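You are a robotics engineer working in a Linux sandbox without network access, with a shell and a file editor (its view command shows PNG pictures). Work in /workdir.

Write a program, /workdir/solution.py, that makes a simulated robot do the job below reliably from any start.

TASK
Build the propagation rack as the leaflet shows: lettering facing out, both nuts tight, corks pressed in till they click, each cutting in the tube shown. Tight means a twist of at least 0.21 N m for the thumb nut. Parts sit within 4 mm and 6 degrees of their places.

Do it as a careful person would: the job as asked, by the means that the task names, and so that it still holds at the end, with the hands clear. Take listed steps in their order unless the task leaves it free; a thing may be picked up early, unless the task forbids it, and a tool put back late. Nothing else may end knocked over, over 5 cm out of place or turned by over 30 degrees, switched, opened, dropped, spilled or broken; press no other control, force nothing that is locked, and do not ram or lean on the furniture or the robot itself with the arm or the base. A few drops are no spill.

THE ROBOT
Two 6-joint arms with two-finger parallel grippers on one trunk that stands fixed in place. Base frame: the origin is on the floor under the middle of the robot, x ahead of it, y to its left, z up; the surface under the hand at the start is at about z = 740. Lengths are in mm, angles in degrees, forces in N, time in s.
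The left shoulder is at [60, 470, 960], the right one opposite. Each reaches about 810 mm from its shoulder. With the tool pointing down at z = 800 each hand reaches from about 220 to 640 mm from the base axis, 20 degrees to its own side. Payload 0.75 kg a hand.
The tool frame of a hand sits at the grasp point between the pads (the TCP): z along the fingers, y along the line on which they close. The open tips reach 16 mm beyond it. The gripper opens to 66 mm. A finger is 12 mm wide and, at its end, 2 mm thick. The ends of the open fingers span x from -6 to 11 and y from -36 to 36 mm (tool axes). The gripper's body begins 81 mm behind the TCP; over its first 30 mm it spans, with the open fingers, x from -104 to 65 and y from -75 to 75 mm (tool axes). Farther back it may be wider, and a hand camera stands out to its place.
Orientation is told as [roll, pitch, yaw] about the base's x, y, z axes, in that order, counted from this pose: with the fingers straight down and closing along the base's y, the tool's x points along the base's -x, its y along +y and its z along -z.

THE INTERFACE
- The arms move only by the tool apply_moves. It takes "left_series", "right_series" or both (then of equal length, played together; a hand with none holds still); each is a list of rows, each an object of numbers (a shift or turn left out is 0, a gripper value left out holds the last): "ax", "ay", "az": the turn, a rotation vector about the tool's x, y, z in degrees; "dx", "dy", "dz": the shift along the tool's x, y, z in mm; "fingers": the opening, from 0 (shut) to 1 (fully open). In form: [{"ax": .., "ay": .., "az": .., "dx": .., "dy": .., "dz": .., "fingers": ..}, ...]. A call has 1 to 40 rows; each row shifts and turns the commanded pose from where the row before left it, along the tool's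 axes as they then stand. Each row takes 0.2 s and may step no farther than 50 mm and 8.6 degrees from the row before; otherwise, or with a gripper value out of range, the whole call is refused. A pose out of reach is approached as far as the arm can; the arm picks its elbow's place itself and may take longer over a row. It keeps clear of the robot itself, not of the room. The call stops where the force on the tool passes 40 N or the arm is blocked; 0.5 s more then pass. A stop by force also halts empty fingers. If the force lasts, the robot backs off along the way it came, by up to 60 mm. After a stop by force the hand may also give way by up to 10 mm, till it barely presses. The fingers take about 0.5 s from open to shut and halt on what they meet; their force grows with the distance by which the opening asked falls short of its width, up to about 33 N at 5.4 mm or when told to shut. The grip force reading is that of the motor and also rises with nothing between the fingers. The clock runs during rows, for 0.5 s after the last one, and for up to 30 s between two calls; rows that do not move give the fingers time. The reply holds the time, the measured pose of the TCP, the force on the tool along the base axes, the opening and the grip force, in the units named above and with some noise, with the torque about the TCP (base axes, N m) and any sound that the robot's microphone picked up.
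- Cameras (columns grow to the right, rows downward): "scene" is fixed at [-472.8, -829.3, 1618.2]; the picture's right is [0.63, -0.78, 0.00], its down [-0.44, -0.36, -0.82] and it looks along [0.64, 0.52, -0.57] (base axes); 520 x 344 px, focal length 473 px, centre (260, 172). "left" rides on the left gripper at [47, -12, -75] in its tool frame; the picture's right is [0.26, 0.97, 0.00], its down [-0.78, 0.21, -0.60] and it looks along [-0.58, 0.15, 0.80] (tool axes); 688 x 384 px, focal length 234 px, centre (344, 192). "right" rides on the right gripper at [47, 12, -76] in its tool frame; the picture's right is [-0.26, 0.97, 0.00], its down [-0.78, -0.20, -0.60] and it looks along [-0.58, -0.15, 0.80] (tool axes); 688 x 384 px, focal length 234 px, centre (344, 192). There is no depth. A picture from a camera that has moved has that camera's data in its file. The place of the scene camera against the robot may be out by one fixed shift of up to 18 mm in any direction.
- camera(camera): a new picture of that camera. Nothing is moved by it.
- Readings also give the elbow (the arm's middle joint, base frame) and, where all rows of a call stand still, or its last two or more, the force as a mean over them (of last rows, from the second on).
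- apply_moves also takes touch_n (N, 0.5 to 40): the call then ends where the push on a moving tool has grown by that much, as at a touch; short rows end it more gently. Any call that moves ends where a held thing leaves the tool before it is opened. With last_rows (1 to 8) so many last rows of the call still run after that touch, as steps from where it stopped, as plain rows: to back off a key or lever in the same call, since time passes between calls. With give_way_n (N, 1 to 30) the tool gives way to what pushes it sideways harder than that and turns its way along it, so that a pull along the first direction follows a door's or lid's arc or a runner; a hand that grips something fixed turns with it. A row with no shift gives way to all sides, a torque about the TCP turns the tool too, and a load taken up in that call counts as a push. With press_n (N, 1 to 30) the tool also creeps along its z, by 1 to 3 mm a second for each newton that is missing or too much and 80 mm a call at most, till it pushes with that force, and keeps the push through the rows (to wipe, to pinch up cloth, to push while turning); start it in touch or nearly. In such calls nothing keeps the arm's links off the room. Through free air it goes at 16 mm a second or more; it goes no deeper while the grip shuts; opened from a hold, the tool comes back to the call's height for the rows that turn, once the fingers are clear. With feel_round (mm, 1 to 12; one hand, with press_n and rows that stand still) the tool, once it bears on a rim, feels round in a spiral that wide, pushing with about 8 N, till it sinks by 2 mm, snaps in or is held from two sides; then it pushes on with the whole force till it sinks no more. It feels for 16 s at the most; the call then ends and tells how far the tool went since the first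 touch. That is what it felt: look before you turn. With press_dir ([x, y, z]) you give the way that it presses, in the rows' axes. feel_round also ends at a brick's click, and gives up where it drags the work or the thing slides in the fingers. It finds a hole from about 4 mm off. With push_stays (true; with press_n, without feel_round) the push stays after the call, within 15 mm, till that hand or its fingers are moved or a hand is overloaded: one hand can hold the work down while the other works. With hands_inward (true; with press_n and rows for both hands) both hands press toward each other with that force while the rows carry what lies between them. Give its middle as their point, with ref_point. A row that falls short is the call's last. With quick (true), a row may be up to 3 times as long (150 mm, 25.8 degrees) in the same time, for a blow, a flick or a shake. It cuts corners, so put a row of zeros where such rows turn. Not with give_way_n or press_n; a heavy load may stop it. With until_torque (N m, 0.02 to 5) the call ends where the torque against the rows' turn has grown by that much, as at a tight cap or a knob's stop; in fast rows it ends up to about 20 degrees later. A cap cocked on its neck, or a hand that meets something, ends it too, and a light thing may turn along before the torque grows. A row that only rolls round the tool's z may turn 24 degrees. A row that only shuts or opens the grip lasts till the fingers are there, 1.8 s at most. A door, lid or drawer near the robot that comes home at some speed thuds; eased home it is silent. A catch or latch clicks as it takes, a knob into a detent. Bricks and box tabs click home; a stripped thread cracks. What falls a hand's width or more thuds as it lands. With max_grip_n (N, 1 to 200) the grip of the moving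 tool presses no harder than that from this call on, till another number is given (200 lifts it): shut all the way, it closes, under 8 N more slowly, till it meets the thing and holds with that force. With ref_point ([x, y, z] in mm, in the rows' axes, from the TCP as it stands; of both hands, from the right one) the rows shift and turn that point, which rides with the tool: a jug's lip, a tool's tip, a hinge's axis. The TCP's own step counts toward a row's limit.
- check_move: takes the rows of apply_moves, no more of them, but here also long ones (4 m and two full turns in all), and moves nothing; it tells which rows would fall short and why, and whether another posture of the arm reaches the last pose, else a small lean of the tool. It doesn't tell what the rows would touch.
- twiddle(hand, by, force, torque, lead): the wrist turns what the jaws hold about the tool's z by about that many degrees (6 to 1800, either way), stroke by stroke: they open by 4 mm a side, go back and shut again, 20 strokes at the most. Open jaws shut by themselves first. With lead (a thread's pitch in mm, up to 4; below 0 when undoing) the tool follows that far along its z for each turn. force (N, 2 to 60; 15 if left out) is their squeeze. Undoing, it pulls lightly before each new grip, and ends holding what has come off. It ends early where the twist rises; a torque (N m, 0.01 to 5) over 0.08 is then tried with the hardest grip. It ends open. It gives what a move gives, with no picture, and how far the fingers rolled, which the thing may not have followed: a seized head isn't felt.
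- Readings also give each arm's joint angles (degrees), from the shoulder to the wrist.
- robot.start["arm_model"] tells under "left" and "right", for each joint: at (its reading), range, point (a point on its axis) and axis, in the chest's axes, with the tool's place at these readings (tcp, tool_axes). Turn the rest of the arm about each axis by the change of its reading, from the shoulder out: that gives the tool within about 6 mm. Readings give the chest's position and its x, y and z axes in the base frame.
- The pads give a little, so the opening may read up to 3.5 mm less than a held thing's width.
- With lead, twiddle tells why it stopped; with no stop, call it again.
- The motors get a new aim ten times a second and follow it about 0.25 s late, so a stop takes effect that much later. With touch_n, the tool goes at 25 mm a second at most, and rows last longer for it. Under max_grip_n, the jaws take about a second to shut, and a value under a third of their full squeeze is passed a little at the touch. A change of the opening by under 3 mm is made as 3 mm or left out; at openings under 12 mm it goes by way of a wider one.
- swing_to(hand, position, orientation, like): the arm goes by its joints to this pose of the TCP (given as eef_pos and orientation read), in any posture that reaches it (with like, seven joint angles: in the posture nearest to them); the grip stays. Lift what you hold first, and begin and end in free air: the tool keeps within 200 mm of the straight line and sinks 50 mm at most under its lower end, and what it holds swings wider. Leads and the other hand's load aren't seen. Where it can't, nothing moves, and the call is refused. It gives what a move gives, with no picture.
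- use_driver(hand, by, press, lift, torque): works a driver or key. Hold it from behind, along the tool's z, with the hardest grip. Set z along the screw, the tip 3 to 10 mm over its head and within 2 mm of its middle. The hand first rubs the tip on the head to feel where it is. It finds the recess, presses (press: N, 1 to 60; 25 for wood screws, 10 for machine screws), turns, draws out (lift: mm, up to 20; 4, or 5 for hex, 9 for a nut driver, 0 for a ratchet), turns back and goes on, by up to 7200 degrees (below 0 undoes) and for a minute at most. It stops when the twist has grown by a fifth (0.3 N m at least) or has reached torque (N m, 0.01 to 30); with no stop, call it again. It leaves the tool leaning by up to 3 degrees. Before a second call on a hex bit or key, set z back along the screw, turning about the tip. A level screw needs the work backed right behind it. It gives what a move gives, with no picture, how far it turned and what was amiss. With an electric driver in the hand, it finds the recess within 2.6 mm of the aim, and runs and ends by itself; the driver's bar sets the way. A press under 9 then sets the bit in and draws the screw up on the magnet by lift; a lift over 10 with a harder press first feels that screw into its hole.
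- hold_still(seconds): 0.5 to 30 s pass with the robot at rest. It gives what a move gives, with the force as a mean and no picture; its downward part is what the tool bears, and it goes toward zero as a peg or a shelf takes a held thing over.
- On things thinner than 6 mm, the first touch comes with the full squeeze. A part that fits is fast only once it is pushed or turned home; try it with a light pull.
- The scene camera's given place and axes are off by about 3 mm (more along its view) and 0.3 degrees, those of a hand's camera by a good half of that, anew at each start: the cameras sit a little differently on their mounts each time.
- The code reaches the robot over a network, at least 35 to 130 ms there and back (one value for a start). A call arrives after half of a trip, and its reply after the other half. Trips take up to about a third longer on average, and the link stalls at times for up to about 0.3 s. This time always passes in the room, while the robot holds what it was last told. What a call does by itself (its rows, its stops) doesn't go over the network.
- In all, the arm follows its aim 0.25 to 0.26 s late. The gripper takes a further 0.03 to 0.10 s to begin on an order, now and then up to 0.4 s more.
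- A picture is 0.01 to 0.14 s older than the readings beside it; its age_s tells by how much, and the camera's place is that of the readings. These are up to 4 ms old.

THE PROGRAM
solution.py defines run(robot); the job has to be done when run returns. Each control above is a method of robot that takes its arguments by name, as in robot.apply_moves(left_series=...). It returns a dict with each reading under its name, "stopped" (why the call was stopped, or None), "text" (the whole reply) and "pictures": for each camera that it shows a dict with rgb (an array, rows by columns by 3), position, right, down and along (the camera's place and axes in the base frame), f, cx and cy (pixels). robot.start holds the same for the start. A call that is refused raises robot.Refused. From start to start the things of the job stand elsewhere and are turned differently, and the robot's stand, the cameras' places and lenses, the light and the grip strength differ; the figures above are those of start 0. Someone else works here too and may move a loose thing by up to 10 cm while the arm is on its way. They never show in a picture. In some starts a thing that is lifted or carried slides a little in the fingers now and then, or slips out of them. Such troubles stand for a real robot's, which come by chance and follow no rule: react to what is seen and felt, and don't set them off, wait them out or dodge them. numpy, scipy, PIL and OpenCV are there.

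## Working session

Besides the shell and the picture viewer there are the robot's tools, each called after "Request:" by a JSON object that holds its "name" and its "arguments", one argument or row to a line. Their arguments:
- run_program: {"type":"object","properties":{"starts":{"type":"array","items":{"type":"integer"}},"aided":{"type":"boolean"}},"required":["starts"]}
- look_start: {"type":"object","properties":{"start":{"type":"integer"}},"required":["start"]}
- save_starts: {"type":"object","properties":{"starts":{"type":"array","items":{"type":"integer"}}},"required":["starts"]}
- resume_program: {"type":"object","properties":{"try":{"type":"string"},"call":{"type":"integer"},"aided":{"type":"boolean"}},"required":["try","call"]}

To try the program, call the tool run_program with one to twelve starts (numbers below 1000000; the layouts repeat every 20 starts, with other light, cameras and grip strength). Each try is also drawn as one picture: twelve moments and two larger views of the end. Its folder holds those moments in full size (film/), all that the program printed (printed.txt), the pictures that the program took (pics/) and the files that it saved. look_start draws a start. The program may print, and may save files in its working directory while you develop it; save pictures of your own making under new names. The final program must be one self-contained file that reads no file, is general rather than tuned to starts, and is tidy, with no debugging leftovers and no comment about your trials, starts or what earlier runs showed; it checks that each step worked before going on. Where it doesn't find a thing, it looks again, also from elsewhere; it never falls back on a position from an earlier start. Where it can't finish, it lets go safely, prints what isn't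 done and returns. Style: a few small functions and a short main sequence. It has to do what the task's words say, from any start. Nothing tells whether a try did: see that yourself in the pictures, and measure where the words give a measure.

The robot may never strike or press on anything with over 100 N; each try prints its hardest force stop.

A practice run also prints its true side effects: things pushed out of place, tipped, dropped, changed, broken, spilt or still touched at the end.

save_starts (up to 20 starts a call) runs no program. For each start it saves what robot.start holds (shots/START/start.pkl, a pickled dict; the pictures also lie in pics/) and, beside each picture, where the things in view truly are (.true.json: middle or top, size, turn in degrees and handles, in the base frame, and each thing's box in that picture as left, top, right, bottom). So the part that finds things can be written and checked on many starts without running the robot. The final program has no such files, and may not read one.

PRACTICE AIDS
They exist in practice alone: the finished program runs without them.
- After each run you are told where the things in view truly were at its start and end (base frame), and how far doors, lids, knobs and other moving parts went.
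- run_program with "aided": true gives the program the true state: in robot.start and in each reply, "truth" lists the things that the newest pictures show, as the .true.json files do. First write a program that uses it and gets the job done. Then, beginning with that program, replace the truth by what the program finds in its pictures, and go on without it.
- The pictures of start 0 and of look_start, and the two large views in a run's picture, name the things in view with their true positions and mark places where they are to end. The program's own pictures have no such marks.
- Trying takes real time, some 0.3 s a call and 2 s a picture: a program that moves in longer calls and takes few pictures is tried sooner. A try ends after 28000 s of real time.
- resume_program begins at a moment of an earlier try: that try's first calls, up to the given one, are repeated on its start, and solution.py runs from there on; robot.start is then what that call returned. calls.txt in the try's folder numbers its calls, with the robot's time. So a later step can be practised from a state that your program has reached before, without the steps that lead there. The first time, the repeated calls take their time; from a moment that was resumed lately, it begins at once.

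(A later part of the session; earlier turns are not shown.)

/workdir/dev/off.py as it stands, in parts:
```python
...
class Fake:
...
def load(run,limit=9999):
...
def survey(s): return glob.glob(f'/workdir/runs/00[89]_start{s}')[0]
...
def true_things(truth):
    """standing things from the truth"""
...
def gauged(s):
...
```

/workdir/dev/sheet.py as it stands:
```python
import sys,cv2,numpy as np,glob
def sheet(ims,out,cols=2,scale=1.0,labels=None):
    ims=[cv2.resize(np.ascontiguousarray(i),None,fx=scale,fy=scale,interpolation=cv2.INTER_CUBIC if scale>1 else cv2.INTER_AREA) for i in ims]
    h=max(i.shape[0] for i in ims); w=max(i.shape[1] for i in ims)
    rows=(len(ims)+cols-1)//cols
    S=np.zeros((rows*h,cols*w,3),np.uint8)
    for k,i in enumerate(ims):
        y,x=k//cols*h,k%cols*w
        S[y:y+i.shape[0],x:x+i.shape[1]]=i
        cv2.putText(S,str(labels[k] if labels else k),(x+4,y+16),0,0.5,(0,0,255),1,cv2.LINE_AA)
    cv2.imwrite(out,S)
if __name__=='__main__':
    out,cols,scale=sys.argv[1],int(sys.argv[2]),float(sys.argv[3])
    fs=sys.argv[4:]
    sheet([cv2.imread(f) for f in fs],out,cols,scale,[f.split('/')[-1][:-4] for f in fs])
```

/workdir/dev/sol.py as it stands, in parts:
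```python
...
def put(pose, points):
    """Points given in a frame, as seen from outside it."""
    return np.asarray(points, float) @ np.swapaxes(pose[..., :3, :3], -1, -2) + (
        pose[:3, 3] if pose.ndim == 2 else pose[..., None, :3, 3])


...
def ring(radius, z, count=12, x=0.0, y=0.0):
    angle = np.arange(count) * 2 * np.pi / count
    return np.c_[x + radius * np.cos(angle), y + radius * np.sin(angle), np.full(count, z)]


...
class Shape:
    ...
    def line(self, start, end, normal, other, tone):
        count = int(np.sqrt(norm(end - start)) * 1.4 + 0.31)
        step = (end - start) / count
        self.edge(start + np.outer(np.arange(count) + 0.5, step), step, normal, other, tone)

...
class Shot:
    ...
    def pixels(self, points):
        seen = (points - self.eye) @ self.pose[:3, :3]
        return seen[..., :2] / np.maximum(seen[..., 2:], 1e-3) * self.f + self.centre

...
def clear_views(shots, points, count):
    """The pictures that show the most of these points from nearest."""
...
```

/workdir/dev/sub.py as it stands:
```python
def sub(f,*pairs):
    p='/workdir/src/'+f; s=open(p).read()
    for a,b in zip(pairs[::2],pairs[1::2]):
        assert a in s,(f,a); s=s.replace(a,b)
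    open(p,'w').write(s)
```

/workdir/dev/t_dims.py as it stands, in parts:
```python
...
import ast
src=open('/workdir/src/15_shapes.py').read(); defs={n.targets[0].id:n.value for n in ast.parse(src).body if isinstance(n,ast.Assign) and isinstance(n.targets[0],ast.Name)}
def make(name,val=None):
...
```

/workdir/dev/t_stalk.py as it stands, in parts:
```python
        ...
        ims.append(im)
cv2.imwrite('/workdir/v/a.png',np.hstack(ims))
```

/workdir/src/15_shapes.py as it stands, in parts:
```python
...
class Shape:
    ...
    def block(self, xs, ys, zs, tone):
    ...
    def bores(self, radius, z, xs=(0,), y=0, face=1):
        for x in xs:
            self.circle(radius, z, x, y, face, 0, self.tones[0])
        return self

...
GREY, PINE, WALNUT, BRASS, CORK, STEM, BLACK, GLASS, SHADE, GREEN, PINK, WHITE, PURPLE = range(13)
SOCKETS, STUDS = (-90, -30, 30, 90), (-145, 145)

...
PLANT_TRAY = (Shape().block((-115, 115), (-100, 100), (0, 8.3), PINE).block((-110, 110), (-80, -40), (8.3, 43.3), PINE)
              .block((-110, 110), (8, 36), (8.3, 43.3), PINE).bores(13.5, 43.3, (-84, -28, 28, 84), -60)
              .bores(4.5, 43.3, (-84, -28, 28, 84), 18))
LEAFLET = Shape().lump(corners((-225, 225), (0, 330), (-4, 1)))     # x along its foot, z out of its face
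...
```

```bash
cd /workdir; cat src/85_nuts.py src/86_corks.py; cat dev/off.py dev/t_find.py dev/t_tray.py dev/rec.py dev/build.py dev/x_exp.py dev/x_1.py dev/x_survey.py
```

```text
# ---------------------------------------------------------------- tightening a nut

PITCH, ARC_STEP = 1.0, 4
TIGHT = 0.24     # N m of twist on top of what a freely running nut takes


def arcs(world, arm, nut, tool):
    """The stretches of a clockwise way round the nut, begun at this tool pose, that the arm can follow."""
    axis = frame(nut.pose[:3, 3], Z)
    tools = axis @ spin(2, -np.arange(0, 720, ARC_STEP)) @ inv(axis) @ tool
    q = arm.solve(tools, -4) + 0 * arm.solve(shift(z=ABOVE) @ tools)
    good = np.isfinite(q[:, 0]) & (abs(np.diff(q[:, 5], prepend=q[0, 5])) < 30)
    if good.any():
        good[good] = gaps(arm.body(q[good], 44, load=False), world.but(nut)) > 2
    return [tools[stretch] for stretch in ndimage.find_objects(ndimage.label(good)[0])]


def best_arc(world, arm, nut):
    """The longest stroke for which the hand leans least."""
    head, found = frame(put(nut.pose, [0, 0, 11.5]), Z), []
    for lean in (0, 12, -12, 20, -20, 28, -28, 36, -36):
        found += arcs(world, arm, nut, head @ spin(1, 180 - lean) @ shift(-1, 0, -11))
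        if found and max(map(len, found)) * ARC_STEP > 110 - abs(lean):
            return max(found, key=len)
    raise Trouble("the %s arm has no room to turn the nut" % arm.side)


def turn_along(way, tools, start, end):
    """Follows a part of the arc; gives the twist that the wrist then bears."""
    arm = way.arm
    stops = np.linspace(start, end, int(np.ceil((end - start) / 1.5)) + 1).round().astype(int)[1:]
    path = [way.aim_for(tools[i], tools[max(i - 5, 0)]) for i in stops]
    reply = arm.move(arm.rows_along(path) + [{}])
    twist = np.dot(reply[arm.side + "_torque"], arm.read_pose[:3, 2]) / arm.tool()[2, 2]
    note("    turn", end, twist, arm.width, arm.tool()[:3, 3] - tools[end][:3, 3])
    return twist


def start_thread(world, way, nut):
    """Sets the nut on the tip of its stud and gives it a first turn; tells whether it sits there."""
    if not -2.5 < grope(way, 0.3, 4) < 2.5:
        return False
    start = shift(z=-2) @ way.goal
    for tools in arcs(world, nut.arm, nut, start)[:1]:
        if np.allclose(tools[0], start):
            turn_along(way, tools, 0, min(len(tools) - 1, 40))
    return True


def stroke(way, tools, twists, free):
    """Turns the nut along the arc, the more gently the more it resists; tells whether it is tight."""
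    at = 0
    while at < len(tools) - 1 and way.arm.width > 27.3:
        rises = np.array(twists[-5:] or [0]) - np.median(twists[:12] or [0])
        if rises[-2:].mean() > TIGHT or rises.min() > TIGHT - 0.07:
            return True
        count = 20 if free else 1 if rises[-1] > 0.09 else 4
        start, at = at, min(at + count, len(tools) - 1)
        twists.append(turn_along(way, tools, start, at))
    return False


def tighten(world, seat, arm):
    nut, twists = seat.part, []
    for _ in range(50):
        go(world, arm, shift(z=ABOVE) @ best_arc(world, arm, nut)[0])
        see_on_rack(world, seat, arm, [Shot(arm)])
        tools, height = best_arc(world, arm, nut), put(inv(seat.hosts[0].pose), nut.pose[:3, 3])[2] - 72
        way = Approach(arm, tools[0], -Z, (0, 0, 11))
        way.through(12, 6, 2, 0)
        arm.shut(200)
        note("stroke", len(tools) * ARC_STEP, "lean", tilt(tools[0] @ spin(0, 180)), "height", height, arm.width)
        if not 26 < arm.width < 32:
            back_off(arm, 30)
            raise Lost(nut)
        tight = stroke(way, tools, twists, height > 3.2 * PITCH)
        arm.open_to(30 + SLACK)
        arm.glide(shift(z=ABOVE) @ arm.tool())
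        nut.pose = shift(z=-PITCH * len(tools) * ARC_STEP / 360 * (height > 0)) @ nut.pose
        if tight:
            return
    raise Trouble("the nut does not get tight")
# ---------------------------------------------------------------- pressing a cork home

TIPS_APART = 19


def press_home(world, seat):
    """Presses on the cork's head with both fingertips till it clicks."""
    cork, clicks = seat.part, world.clicks()
    tips = np.array([spin(2, yaw) @ spin(1, 180 - lean) @ shift(-6 if lean else -2, 0, -17)
                     for yaw in ROUND for lean in (0, 10, 20, 30, 40)])
    tools = shift(*put(cork.pose, [0, 0, 12])) @ tips
    costs = [rate(arm, tools, np.full(len(tips), TIPS_APART - SLACK), ABOVE, world.but(cork)) + tilt(tips @ spin(0, 180)) / 15
             for arm in world.arms]
    side, best = np.unravel_index(np.argmin(costs), np.shape(costs))
    arm = world.arms[side]
    for _ in range(3):
        go(world, arm, shift(z=30) @ tools[best])
        see_on_rack(world, seat, arm, [Shot(arm)])
        arm.open_to(TIPS_APART)
        tool = shift(*put(cork.pose, [0, 0, 12])) @ tips[best]
        way = Approach(arm, tool, -Z, (2, 0, 17))
        way.through(18, 11, 6, 3, 0)
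        way.push(34, lambda: world.clicks() > clicks)
        arm.glide(shift(z=30) @ tool)
        arm.open_to(OPENING)
        if world.clicks() > clicks:
            return
    raise Trouble("the cork does not click")
"""Offline helpers: load recorded runs as Shots."""
import sys,glob,pickle,time,os
sys.path.insert(0,'/workdir/dev')
from sol import *
import sol
from sheet import sheet
np.set_printoptions(precision=2,suppress=True,linewidth=190)
cv2.setNumThreads(1)
class Fake:
    class Refused(Exception): pass
    def __init__(s,run):
        s.log=pickle.load(open(run+'/rec.pkl','rb')); s.start=s.log[0][2]
        s.files=sorted([f for f in glob.glob(run+'/pics/*.png') if not os.path.basename(f).startswith('000_')],key=lambda f:int(os.path.basename(f).split('_')[0]))
    def camera(s,camera): return s.now
    def hold_still(s,seconds): return s.last
def load(run,limit=9999):
    R=Fake(run); arms=[Arm(R,s) for s in('left','right')]; arms[0].other,arms[1].other=arms[1],arms[0]
    shots=[];truth={}
    for name,k,r in R.log:
        if isinstance(r,str): continue
        for t in r.get('truth',[]): truth[t['name'],tuple(t['centre'])]=t
        if name=='camera':
            if len(shots)>=limit: break
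            r['pictures'][k['camera']]['rgb']=cv2.imread(R.files[len(shots)])[:,:,::-1].copy(); R.now=r
            shots.append(Shot(arms[k['camera']=='right']))
        elif 'left_eef_pos' in r:
            R.last=r
            for a in arms: a.read(r)
    for a in arms: balance_white(a,shots[:24])
    return arms,shots,list(truth.values())
def survey(s): return glob.glob(f'/workdir/runs/00[89]_start{s}')[0]
def calibrated(s):
    arms,shots,truth=load(survey(s)); E=pickle.load(open(survey(s)+'/cal.pkl','rb'))
    for a,e in zip(arms,E): a.errors=e
    for h in shots: h.locate()
    return arms,shots,truth
def true_things(truth):
    """standing things from the truth"""
    out=[]
    def P(t,dz): return shift(*t['centre'])@spin(2,t['yaw'])@shift(z=dz)
    for t in truth:
        n=t['name']; T=None
        if t['tilt']>4: continue
        if n=='rack base': T=Thing('base',BASE,P(t,13.5)); T.pose[2,3]=767
        if n=='rack rail': T=Thing('rail',RAIL,P(t,-6))
        if n=='name plate':
            T=Thing('plate',PLATE,P(t,-21)); out.append(Thing('ltray',PARTS_TRAY,P(t,-30)@shift(y=80)))
        if n=='rack upright': T=Thing('upright',UPRIGHT,P(t,-33))
        if n=='thumb nut': T=Thing('nut',NUT,P(t,-8))
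        if n=='bored cork': T=Thing('cork',STOPPER,P(t,-1))
        if n=='rooting tube': T=Thing('tube',TUBE,P(t,-55))
        if 'cutting' in n: T=Thing(n,CUTTING,P(t,-96)@shift(y=-40.7)@spin(0,-3))
        if T: out.append(T)
    tubes=[t for t in out if t.name=='tube']
    if len(tubes)==4:
        p=tubes[0].pose.copy(); p[:3,3]=np.mean([t.pose[:3,3] for t in tubes],0); out.append(Thing('rtray',PLANT_TRAY,p@shift(0,60,-9)))
    return out
def overlay(shot,things,s=3,box=None,gamma=.7,hide=True):
    im=cv2.resize((255*(shot.rgb[:,:,::-1]/max(np.percentile(shot.rgb,99),1)).clip(0,1)**gamma).astype('u1'),None,fx=s,fy=s,interpolation=cv2.INTER_CUBIC)
    for t in things:
        p=t.pose_in(shot); c=edge_clues(t.shape,p,p,shot,in_sight([o for o in things if o is not t and hide],shot),3)
        if c:
            for u,a in zip(c[4],c[5]):
                u=(u+.5)*s-.5; a=a[::-1]*[1,-1]*2
                cv2.line(im,tuple(((u-a)*16).astype(int)),tuple(((u+a)*16).astype(int)),(255,0,255),1,cv2.LINE_AA,4)
    if box is not None:
        (x,y),r=box; im=cv2.getRectSubPix(im,(int(2*r*s),int(2*r*s)),(float(x*s),float(y*s)))
    return im
def crop(shot,things,at,mm,px=300):
    r=min(mm*shot.f/norm(at-shot.eye)*1.2,340); return cv2.resize(overlay(shot,things,px/2/r,(shot.pixels(at),r)),(px,px))[::-1,::-1]
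def gauged(s):
    arms,shots,truth=calibrated(s); f=survey(s)+'/gauge.pkl'
    if not os.path.exists(f):
        things=true_things(truth); A=[];B=[]
        for t in things:
            if t.name in('base','rail','ltray','rtray'):
                r=Fit(t.shape,t.pose,shots[::2],[4,4,3,.3,.3,.7],[o for o in things if o is not t])
                P=ring(30,0,4); A.append(put(r.pose,P)); B.append(put(t.pose,P))
        A,B=np.vstack(A),np.vstack(B); R=Rotation.align_vectors(B-B.mean(0),A-A.mean(0))[0].as_matrix(); G=np.eye(4); G[:3,:3]=R; G[:3,3]=B.mean(0)-R@A.mean(0)
        pickle.dump(G,open(f,'wb')); c=shift(400,0,750); print(s,'gauge',step_between(c,G@c),'res',norm(put(G,A)-B,axis=1).max().round(1))
    G=pickle.load(open(f,'rb'))
    for a in arms: a.errors[0]=step_between(a.shoulder,G@a.shoulder@nudge(a.errors[0]))
    for h in shots: h.locate()
    return arms,shots,truth
def replay(run,state):
    """world and shots of a run, with the calibration and things of a saved state"""
    arms,shots,truth=load(run); S=pickle.load(open(f'{run}/state_{state}.pkl','rb'))
    for a,v in zip(arms,S['arms']): a.errors,a.cast=v[:2]
    for h in shots: h.locate()
    return arms,shots,[Thing(n,getattr(sol,sh),rest) for n,sh,rest,*_ in S['things']]
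from off import *
sol.note=lambda *a:LOG.append(a)
NAMES={'base':'rack base','rail':'rack rail','plate':'name plate','upright':'rack upright','nut':'thumb nut','cork':'bored cork','cutting':'cutting'}
for s in map(int,sys.argv[1:]):
    arms,shots,truth=gauged(s); shots=shots[:24]; world=[]; LOG=[]; T=[]
    tt=true_things(truth)
    for name,shape,n in(('rail',RAIL,1),('base',BASE,1),('ltray',PARTS_TRAY,1),('rtray',PLANT_TRAY,1),('upright',UPRIGHT,2),('nut',NUT,2),('cork',STOPPER,4),('cutting',CUTTING,4)):
        t=time.process_time(); th=[Thing(name,shape) for _ in range(n)]; world+=th
        known=[x for x in tt if x.shape is shape and shape in(UPRIGHT,CUTTING)]
        for a,b in zip(th,known):
            f=refit(a,b.pose,shots,world); a.pose=f.pose
        if th[len(known):]: search(th[len(known):],shots,world)
        T.append(time.process_time()-t)
    print('START',s,np.array(T).round(1),'missing',[t.name for t in world if t.pose is None])
    line=''
    for name,p,ti,m,seen,al in LOG:
        d=min([norm(p[:2]-t['centre'][:2]) for t in truth if NAMES.get(name,'?') in t['name']]+[99])
        if name in('upright','cutting') or ti>3 or m<ENOUGH[[t for t in world if t.name==name][0].shape]+.15 or (d>2 and name not in('cork','ltray','rtray')): print('  ',name,p.round(0),'tilt',round(ti),'m',round(m,2),'seen',round(seen),'d',round(d,1),np.sort(al)[::-1][:3])
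    pickle.dump([(t.name,t.pose) for t in world],open(survey(s)+'/found.pkl','wb'))
from off import *
for s in(0,7,3,5):
    arms,shots,truth=gauged(s); tt=true_things(truth)
    tr=[t for t in tt if t.name=='rtray'][0]; P=tr.pose
    out=[]
    for t in tt:
        if t.shape in(CUTTING,TUBE):
            f=refit(t,t.pose,shots,tt,1.3); f=refit(t,f.pose,shots,tt,.6); out.append(np.r_[step_between(P,f.pose),f.match])
    print(s,np.array(out).round(1))
    k=3; g=np.stack(np.meshgrid(np.arange(-125,125,1/k),np.arange(110,-110,-1/k),[43.3],indexing='xy'),-1)[:,:,0]
    pts=put(P,g.reshape(-1,3)); ims=[]
    for h in clear_views(shots,put(P,ring(80,43)),8):
        ims.append(cv2.remap(h.rgb,h.pixels(pts).reshape(g.shape[:2]+(2,)).astype('f4'),None,cv2.INTER_CUBIC)*(220/h.white))
    im=np.median(ims,0).clip(0,255).astype('u1')[:,:,::-1].copy()
    for y in range(-100,101,20): cv2.line(im,(0,(110-y)*k),(30,(110-y)*k),(255,0,0),1); cv2.putText(im,str(y),(0,(110-y)*k),0,.4,(0,0,255))
    for x in range(-120,121,20): cv2.line(im,((x+125)*k,0),((x+125)*k,30),(255,0,0),1); cv2.putText(im,str(x),((x+125)*k,40),0,.4,(0,0,255))
    if s in(0,7): cv2.imwrite('/workdir/v/g%d.png'%(s>0),im)
import pickle,time as _time,traceback,os,sys
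np.set_printoptions(precision=2,suppress=True,linewidth=190)
cv2.setNumThreads(1)
def say(*a):
    with open('out.txt','a') as f: print(*a,file=f)
class Recorder:
    def __init__(s,robot):
        s._r=robot; s.start=robot.start; s.Refused=robot.Refused; s.log=[('start',{},s.slim(robot.start))]; s.calls=0
    def slim(s,r):
        return {k:({c:{a:b for a,b in p.items() if a!='rgb'} for c,p in v.items()} if k=='pictures' else v) for k,v in r.items()}
    def __getattr__(s,name):
        f=getattr(s._r,name)
        def call(**k):
            s.calls+=1
            try: r=f(**k)
            except s.Refused as e:
                s.log.append((name,k,str(e))); say('REFUSED',name,str(e)[:300]); raise
            s.log.append((name,k,s.slim(r))); return r
        return call
def recorded(run):
    def outer(robot):
        global REC
        REC=Recorder(robot); t=_time.process_time()
        try: run(REC)
        except BaseException:
            say(traceback.format_exc()); print(traceback.format_exc()[-600:])
        finally:
            say('cpu',round(_time.process_time()-t,1),'calls',REC.calls); pickle.dump(REC.log,open('rec.pkl','wb'))
    return outer
def overlay(shot,things,at,mm,px=330):
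    r=min(mm*shot.f/norm(at-shot.eye)*1.2,340); s=px/2/r; x,y=shot.pixels(at)
    M=np.array([[s,0,px/2-s*x],[0,s,px/2-s*y]]); im=cv2.warpAffine(shot.rgb[:,:,::-1].copy(),M,(px,px),flags=cv2.INTER_CUBIC)
    im=(255*(im/max(np.percentile(im,99),1)).clip(0,1)**.65).astype('u1')
    for t in things:
        p=t.pose_in(shot); c=edge_clues(t.shape,p,p,shot,in_sight([o for o in things if o is not t],shot),3)
        if c:
            for u,a in zip(c[4],c[5]):
                u=M@np.r_[u,1]; a=a[::-1]*[1,-1]*2
                if abs(u).max()<999: cv2.line(im,tuple(((u-a)*16).astype(int)),tuple(((u+a)*16).astype(int)),(255,255,0) if t.arm else (255,0,255),1,cv2.LINE_AA,4)
    return im[::-1,::-1]
SNAPS=[0]
def snap(tag,shots,things,at,mm=40):
    SNAPS[0]+=1; os.makedirs('snap',exist_ok=True)
    cv2.imwrite('snap/%03d_%s.png'%(SNAPS[0],tag.replace(' ','_')),np.hstack([overlay(s,things,at,mm) for s in shots]))
import re
def txt(r): return '| '+' '.join(l for l in r['text'].split('\n') if not re.match(r'(left|right|chest|time)',l))[:330]+' t%.0f'%r['time']+''.join(' F%s'%np.array(r[k]) for k in r if 'mean force' in k)
def note(*a): say(*[np.round(x,2) if isinstance(x,(float,np.floating)) else txt(x) if isinstance(x,dict) else x for x in a])
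SHAPES={k:v for k,v in globals().items() if isinstance(v,Shape)}
def save(W,tag):
    name={v:k for k,v in SHAPES.items()}; say('SAVED',tag,'call',REC.calls)
    pickle.dump(dict(things=[(t.name,name[t.shape],t.rest,t.arm and t.arm.side,t.grip,t.width) for t in W.things],rack=[W.things.index(t) for t in W.rack],
        arms=[(a.errors,a.cast,a.mount,a.aim,a.sure_of_aim,a.shoulder) for a in W.arms]),open('state_%s.pkl'%tag,'wb'))
def restore(robot,blob):
    import base64
    S=pickle.loads(base64.b64decode(blob)); robot.start=dict(robot.start); robot.start.setdefault('pictures',{})
    for s in('left','right'): robot.start['pictures'].setdefault(s,dict(position=[0,0,0],along=[0,0,1],right=[1,0,0]))
    robot.start.setdefault('arm_model',{s:{'point':[0,[0,0,0]]} for s in('left','right')})
    W=World(robot); W.things=[]
    for a,v in zip(W.arms,S['arms']): a.errors,a.cast,a.mount,a.aim,a.sure_of_aim,a.shoulder=v; a.read(robot.start)
    for n,sh,rest,side,grip,width in S['things']:
        t=W.add(n,SHAPES[sh],rest); t.grip,t.width=grip,width
        if side: t.arm=W.arms[side=='right']; t.arm.held=t
    W.rack=[W.things[i] for i in S['rack']]; return W
"""build.py [dev-script...|-]: joins src/*.py into solution.py. With arguments: recorder + scripts appended. Without: note()/snap() lines stripped."""
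import glob,sys,os,re
os.chdir('/workdir')
text=''.join(open(f).read().rstrip()+'\n\n\n' for f in sorted(glob.glob('src/*.py'))).rstrip()+'\n'
open('dev/sol.py','w').write(text+'\ndef note(*a): pass\ndef snap(*a): pass\n')
if len(sys.argv)>1:
    text+='\n\n'+open('dev/rec.py').read()
    for f in sys.argv[1:]:
        if f!='-': text+='\n'+open(f).read()
    text+='\nrun=recorded(run)\n'
else:
    text=re.sub(r'(?m)^\s*(note|snap)\(.*\n','',text)
open('solution.py','w').write(text)
print(text.count('\n'),'lines')
def setup(robot):
    W=World(robot); shots=look_round(W); F=calibrate(W.arms,shots); W.add('leaflet',LEAFLET,leaflet_pose(F))
    T={}
    for n,k,r in REC.log:
        for t in r.get('truth',[]): T[t['name'],tuple(t['centre'])]=t
    W.things+=true_things(T.values())
    for t in W.things:
        if t.shape in LIES_FLAT: t.pose=Fit(t.shape,t.pose,shots[::2],[4,4,3,.3,.3,.7],W.but(t)).pose
    level(W,shots)
    b=[t for t in W.things if t.name=='base'][0]; tb=[t for t in true_things(T.values()) if t.name=='base'][0]; G=b.pose@inv(tb.pose)
    for t in W.things[2:]:
        if t.shape not in LIES_FLAT: t.pose=G@t.pose
        f=refit(t,t.pose,shots,W.things,1.3); t.pose=refit(t,f.pose,shots,W.things,.6).pose
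    W.rack=[b]
    return W
def true_things(truth):
    out=[]
    def P(t,dz): return shift(*t['centre'])@spin(2,t['yaw'])@shift(z=dz)
    for t in truth:
        n=t['name']; T=None
        if t['tilt']>4: continue
        if n=='rack base': T=Thing('base',BASE,P(t,13.5)); T.pose[2,3]=767
        if n=='rack rail': T=Thing('rail',RAIL,P(t,-6))
        if n=='name plate':
            T=Thing('plate',PLATE,P(t,-21)); out.append(Thing('ltray',PARTS_TRAY,P(t,-30)@shift(y=80)))
        if n=='rack upright': T=Thing('upright',UPRIGHT,P(t,-33))
        if n=='thumb nut': T=Thing('nut',NUT,P(t,-8))
        if n=='bored cork': T=Thing('cork',STOPPER,P(t,-1))
        if n=='rooting tube': T=Thing('tube',TUBE,P(t,-55))
        if 'cutting' in n: T=Thing(n,CUTTING,P(t,-96)@shift(y=-40.7)@spin(0,-3))
        if T: out.append(T)
    tubes=[t for t in out if t.name=='tube']
    if len(tubes)==4:
        p=tubes[0].pose.copy(); p[:3,3]=np.mean([t.pose[:3,3] for t in tubes],0); out.append(Thing('rtray',PLANT_TRAY,p@shift(0,60,-9)))
    return out
def run(robot):
    W=setup(robot); N=lambda n:[t for t in W.things if t.name==n]; base=N('base')[0]
    ups=sorted(N('upright'),key=lambda t:-t.pose[1,3])
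    seats=[Seat(N('plate')[0],[base],(0,-36,-16),[16],6)]+[Seat(u,[base],(x,12,0),[15],6) for u,x in zip(ups,STUDS)]+[Seat(N('rail')[0],ups,None,[22],6)]
    for seat in seats:
        for k in range(3):
            try: arm=install(W,seat); break
            except Lost as e:
                t=e.thing; say(str(e)); shots=[]
                for a in W.arms:
                    if not a.held: 
                        park(W,a.other); a.open_to(66)
                        for j in range(2): shots+=view(W,a,t.points(),[s.eye for s in shots],distance=230)
                t.pose=None; search([t],shots,W.things)
        let_go(seat.part); check_seat(W,seat,arm); save(W,'%d'%len(W.rack))
SURVEY = [(300, 330, 985, 0, 0, 0), (400, 400, 985, -90, 10, 0), (420, 330, 1000, 0, 22, -15), (400, 220, 985, -80, 15, 10),
          (500, 280, 1020, -160, 5, 0), (440, 100, 1020, -170, 0, -15), (380, 60, 1000, -80, 25, 0), (330, -20, 985, -30, 12, 15),
          (420, 80, 1000, -10, 25, 0), (310, 130, 985, 0, 8, -12), (380, 60, 985, 75, 12, 0), (400, 200, 985, 70, 8, 15)]
def run(robot):
    arms=[Arm(robot,s) for s in('left','right')]
    park=lambda a,s:a.travel(a.solve(pointing((280,s*330,1050))))
    park(arms[1],-1)
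    T={t['name']:t for t in robot.start['truth']}
    for a,s in zip(arms,(1,-1)):
        for x,y,z,yaw,lean,roll in SURVEY:
            q=a.solve(pointing((x,s*y,z),s*yaw,lean,s*roll))
            if np.isnan(q).any(): say('no',x,y); continue
            a.travel(q); r=robot.camera(camera=a.side); T.update({t['name']:t for t in r['truth']})
        park(a,s)
    for a,s in zip(arms,(1,-1)):
        b=np.array(T['rack base']['centre'])
        if s>0: c=np.array(T['name plate']['centre']); L=[(c+[20,-40,0],-30,10,900),(c+[80,0,0],40,15,900),(c+[120,-30,0],-70,20,910)]
        else: c=np.array(T['name plate']['centre'])+[20,-660,0]; L=[(c+[20,40,0],0,20,985),(c+[100,0,0],70,25,985),(c+[120,30,0],-70,25,985)]
        L+=[(b+[-20,s*120,0],-s*50,20,900),(b+[-60,s*40,0],-s*40,35,900),(b+[-130,s*100,0],-s*20,15,900)]
        for i,(at,yaw,lean,z) in enumerate(L):
            d=spin(2,yaw)[:3,0]*np.tan(np.radians(lean+12))*(z+60-at[2])
            p=np.r_[(at-d+spin(2,yaw)[:3,0]*(47*np.cos(np.radians(lean))+75*np.sin(np.radians(lean))))[:2],z]
            if s<0 and p[1]<-200: p[2]=985
            q=a.solve(pointing(p,yaw,lean))
            if np.isnan(q).any(): say('no',p); continue
            if s<0 and i==3: a.travel(a.solve(pointing((330,-130,1000))))
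            a.travel(q); robot.camera(camera=a.side)
        a.travel(a.solve(pointing((300,s*130,1030)))); park(a,s)
```

View /workdir/start0/pics/000_scene.png

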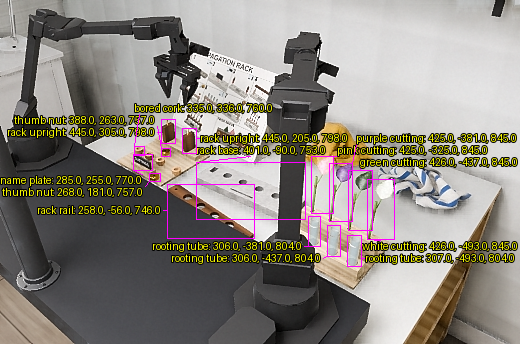

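```bash
cd /workdir; export OMP_NUM_THREADS=1 OPENBLAS_NUM_THREADS=1; python3 dev/build.py - ; cat > dev/t_tray.py <<'E'
from off import *
tiles=[]
for s in(0,7):
    arms,shots,truth=gauged(s); tt=true_things(truth)
    tr=[t for t in tt if t.name=='rtray'][0]; P=tr.pose
    col=[]
    for z in (8.3,30,43.3,50,57,64):
        k=2.5; g=np.stack(np.meshgrid(np.arange(-125,125,1/k),np.arange(50,-10,-1/k),[z],indexing='xy'),-1)[:,:,0]
        pts=put(P,g.reshape(-1,3)); ims=[]
        for h in clear_views(shots,put(P,ring(80,43)),8):
            ims.append(cv2.remap(h.rgb,h.pixels(pts).reshape(g.shape[:2]+(2,)).astype('f4'),None,cv2.INTER_CUBIC)*(220/h.white))
        im=np.median(ims,0).clip(0,255).astype('u1')[:,:,::-1].copy(); cv2.putText(im,str(z),(0,20),0,.6,(0,0,255))
        for y in range(-10,51,10): cv2.line(im,(600,int((50-y)*k)),(625,int((50-y)*k)),(255,0,0),1)
        col.append(im)
    tiles.append(np.vstack(col))
cv2.imwrite('/workdir/v/a.png',np.hstack(tiles))
E
cd dev; python3 t_tray.py
```

```text
1693 lines
```

View /workdir/v/a.png

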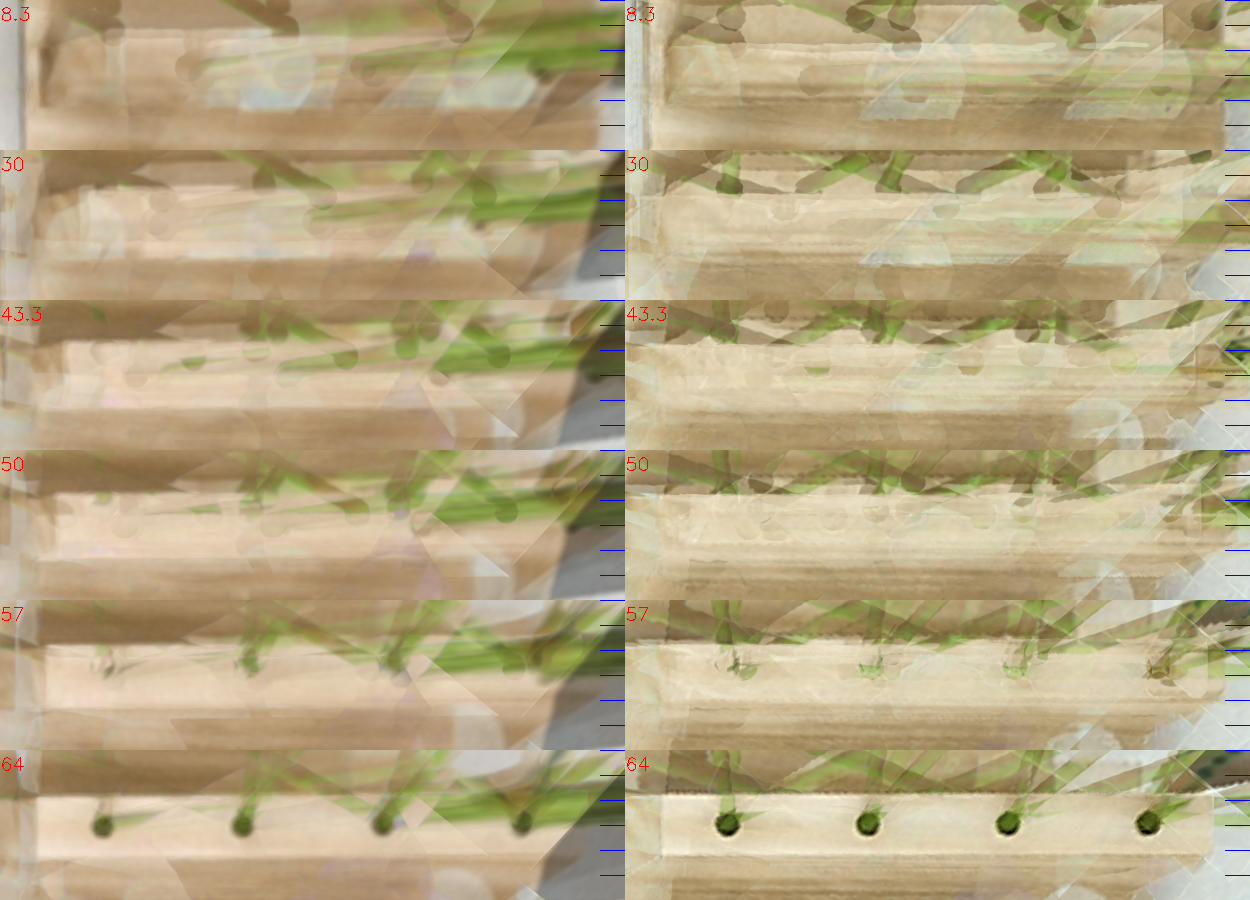

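```bash
cd /workdir; export OMP_NUM_THREADS=1 OPENBLAS_NUM_THREADS=1; cd dev; python3 - <<'E'
from sub import sub
sub('15_shapes.py','''              .block((-110, 110), (8, 36), (8.3, 43.3), PINE).bores(13.5, 43.3, (-84, -28, 28, 84), -60)
              .bores(4.5, 43.3, (-84, -28, 28, 84), 18))''','''              .block((-110, 110), (8, 32), (8.3, 63.3), PINE).bores(13.5, 43.3, SLOTS, -60).bores(4.5, 63.3, SLOTS, 20))''',
'SOCKETS, STUDS = (-90, -30, 30, 90), (-145, 145)','SOCKETS, STUDS, SLOTS = (-90, -30, 30, 90), (-145, 145), (-84, -28, 28, 84)')
E
cd ..; python3 dev/build.py -; ls runs/008_start0 runs/008_start0/pics | head -30; python3 - <<'E'
import cv2,glob,numpy as np
ims=[]
for s in range(20):
    r=glob.glob(f'/workdir/runs/00[89]_start{s}')[0]
    f=glob.glob(r+'/pics/000_scene.png') or glob.glob(f'/workdir/shots/{s}/pics/*scene.png')
    im=cv2.imread(f[0])[30:320,100:520]; cv2.putText(im,str(s),(5,20),0,.7,(0,0,255),2); ims.append(im)
cv2.imwrite('/workdir/v/a.png',np.vstack([np.hstack(ims[i:i+4]) for i in range(0,20,4)]))
E
```

```text
1692 lines
runs/008_start0:
cal.pkl
calls.txt
film
film.png
found.pkl
gauge.pkl
leaf.pkl
out.txt
pics
printed.txt
pts.pkl
rec.pkl
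solution.py

runs/008_start0/pics:
000_left.json
000_left.png
000_right.json
000_right.png
000_scene.json
000_scene.png
003_left.json
003_left.png
006_left.json
006_left.png
008_left.json
008_left.png
011_left.json
011_left.png
```

View /workdir/v/a.png

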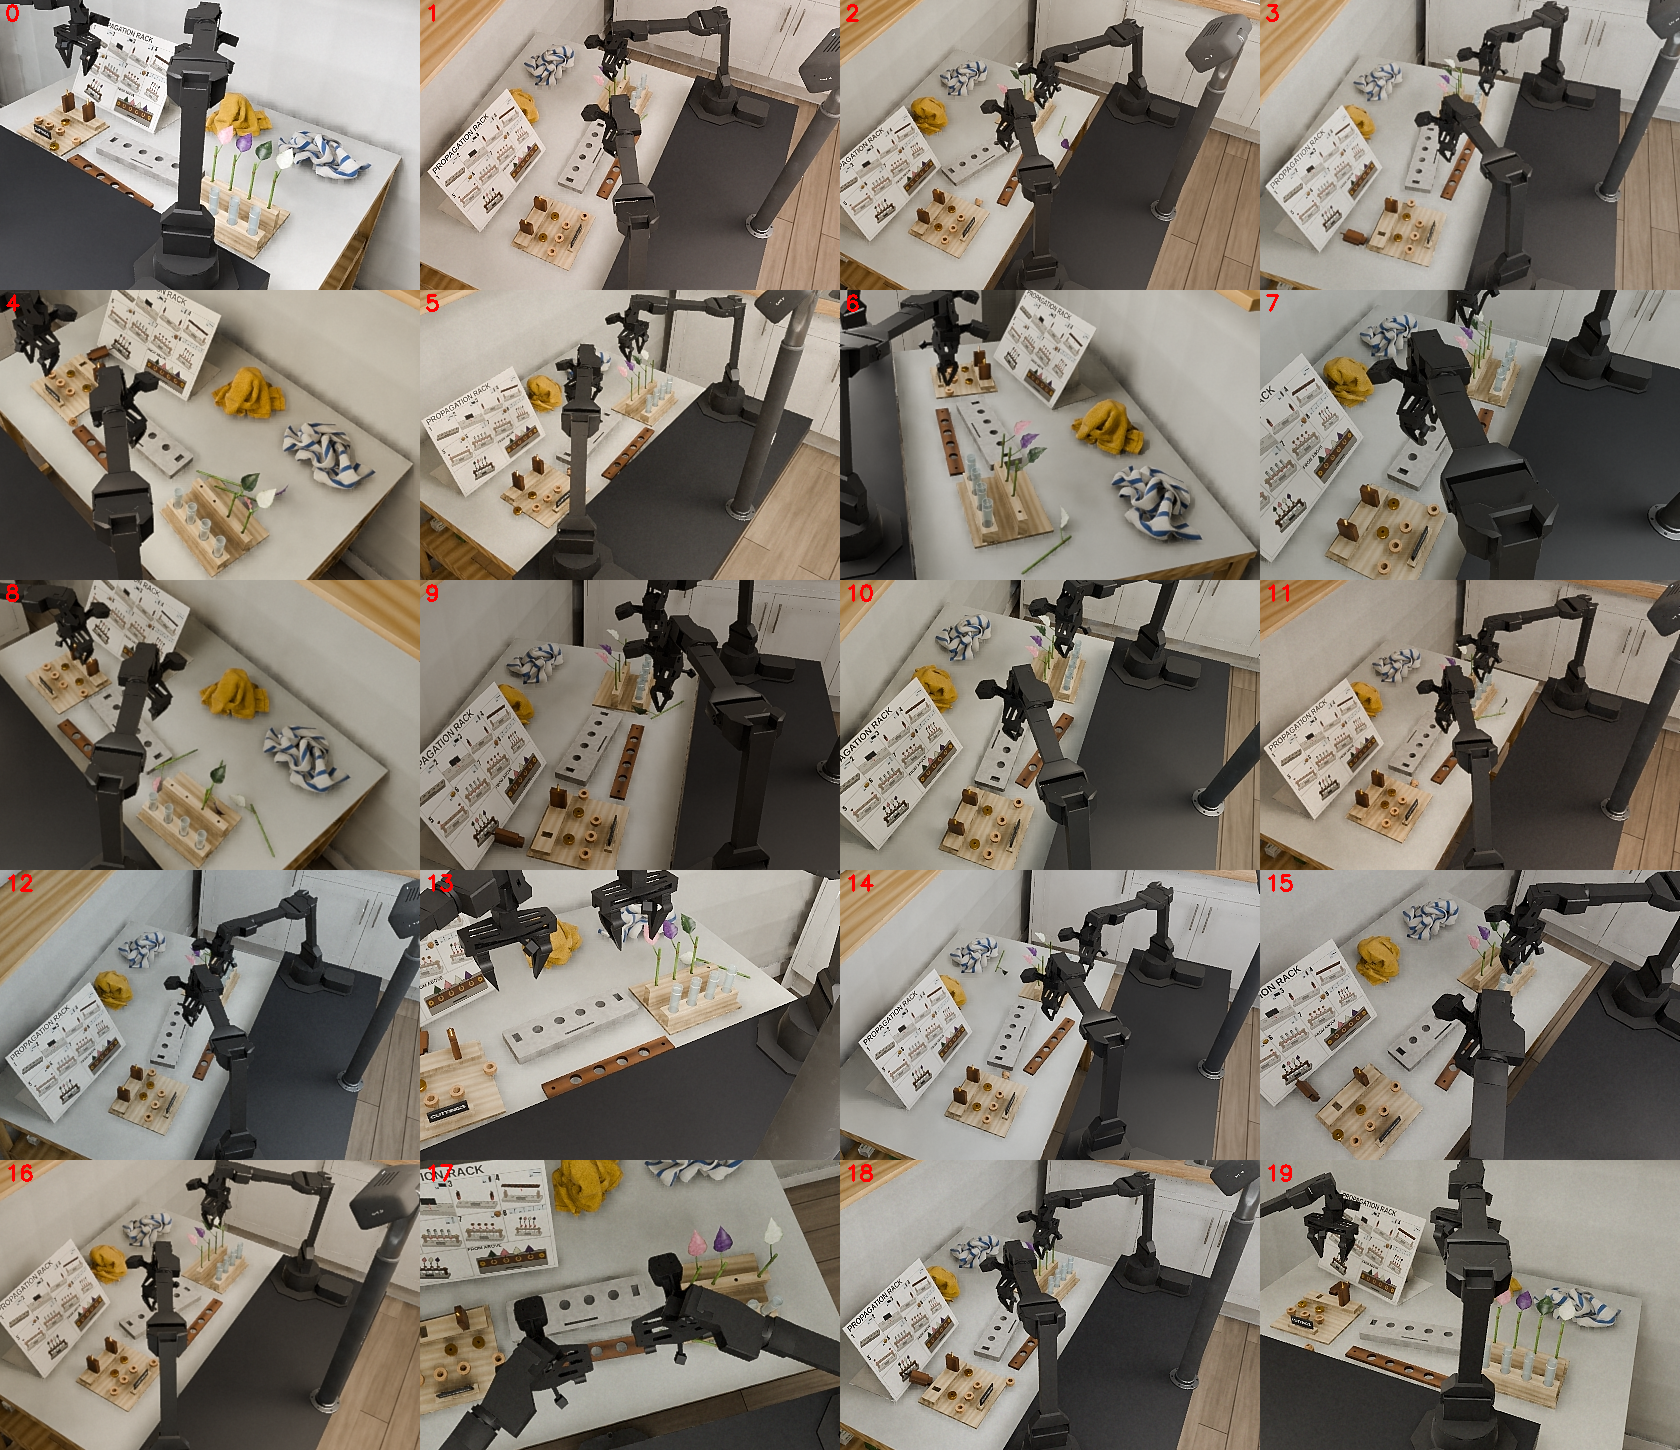

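```bash
cd /workdir; export OMP_NUM_THREADS=1 OPENBLAS_NUM_THREADS=1; cat > dev/t_cloth.py <<'E'
from off import *
for s in range(0,20,2):
    P=pickle.load(open(survey(s)+'/pts.pkl','rb')); P=np.asarray(P if not isinstance(P,tuple) else P[0])
    c=P[(P[:,0]>560)&(P[:,0]<950)&(P[:,2]>755)&(P[:,2]<900)&(P[:,1]<-130)&(P[:,1]>-800)]
    print(s,len(c),np.percentile(c[:,0],[1,5,50]),np.percentile(c[:,2],[50,95,99]))
for s in range(20):
    R=Fake(survey(s)); T={}
    for n,k,r in R.log:
        if isinstance(r,dict):
            for t in r.get('truth',[]): T[t['name'],tuple(t['centre'])]=t
    print(s,[(t['name'].split()[-1 if 'cutting' not in t['name'] else 0],*np.round(t['centre']).astype(int).tolist(),round(t['tilt'])) for t in T.values() if t['tilt']>4 or (t['centre'][2]<754 and t['name'] in('bored cork','thumb nut'))])
E
cd dev; python3 t_cloth.py
```

```text
0 35 [639.72 672.92 702.93] [769.08 795.14 818.  ]
2 10 [593.97 666.79 792.31] [761.54 797.57 809.48]
4 33 [566.58 580.77 797.96] [765.59 790.88 791.27]
6 16 [727.79 728.57 752.33] [774.81 814.25 823.49]
8 52 [651.9  666.43 698.18] [768.22 835.18 842.57]
10 70 [636.08 675.89 701.21] [776.34 836.98 843.78]
12 10 [720.06 722.51 751.83] [784.32 801.88 802.71]
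14 17 [600.17 733.71 792.91] [763.87 774.   777.65]
16 32 [719.46 720.99 754.16] [766.89 814.63 832.84]
18 18 [728.89 731.4  774.56] [779.57 828.41 836.11]
0 []
1 [('green', 351, -282, 786, 97)]
2 [('purple', 269, -284, 742, 78), ('cork', 419, 229, 752, 56)]
3 [('upright', 589, 387, 748, 90)]
4 [('upright', 628, 415, 757, 79), ('pink', 535, -267, 750, 82), ('purple', 603, -310, 766, 95)]
5 [('nut', 384, 376, 750, 13)]
6 [('white', 484, -497, 759, 90)]
7 []
8 [('pink', 425, -269, 742, 78), ('white', 463, -540, 759, 90), ('purple', 490, -403, 763, 86)]
9 [('upright', 593, 393, 766, 82), ('green', 301, -288, 759, 90)]
10 []
11 [('green', 357, -367, 765, 94)]
12 [('white', 479, -493, 759, 90)]
13 [('upright', 530, 276, 748, 90), ('white', 434, -545, 759, 90)]
14 [('green', 704, -386, 759, 90), ('cork', 452, 235, 754, 67)]
15 [('upright', 653, 379, 765, 87)]
16 []
17 [('upright', 630, 467, 748, 90), ('green', 378, -240, 742, 78)]
18 [('upright', 576, 345, 766, 66)]
19 [('upright', 597, 191, 748, 90)]
```

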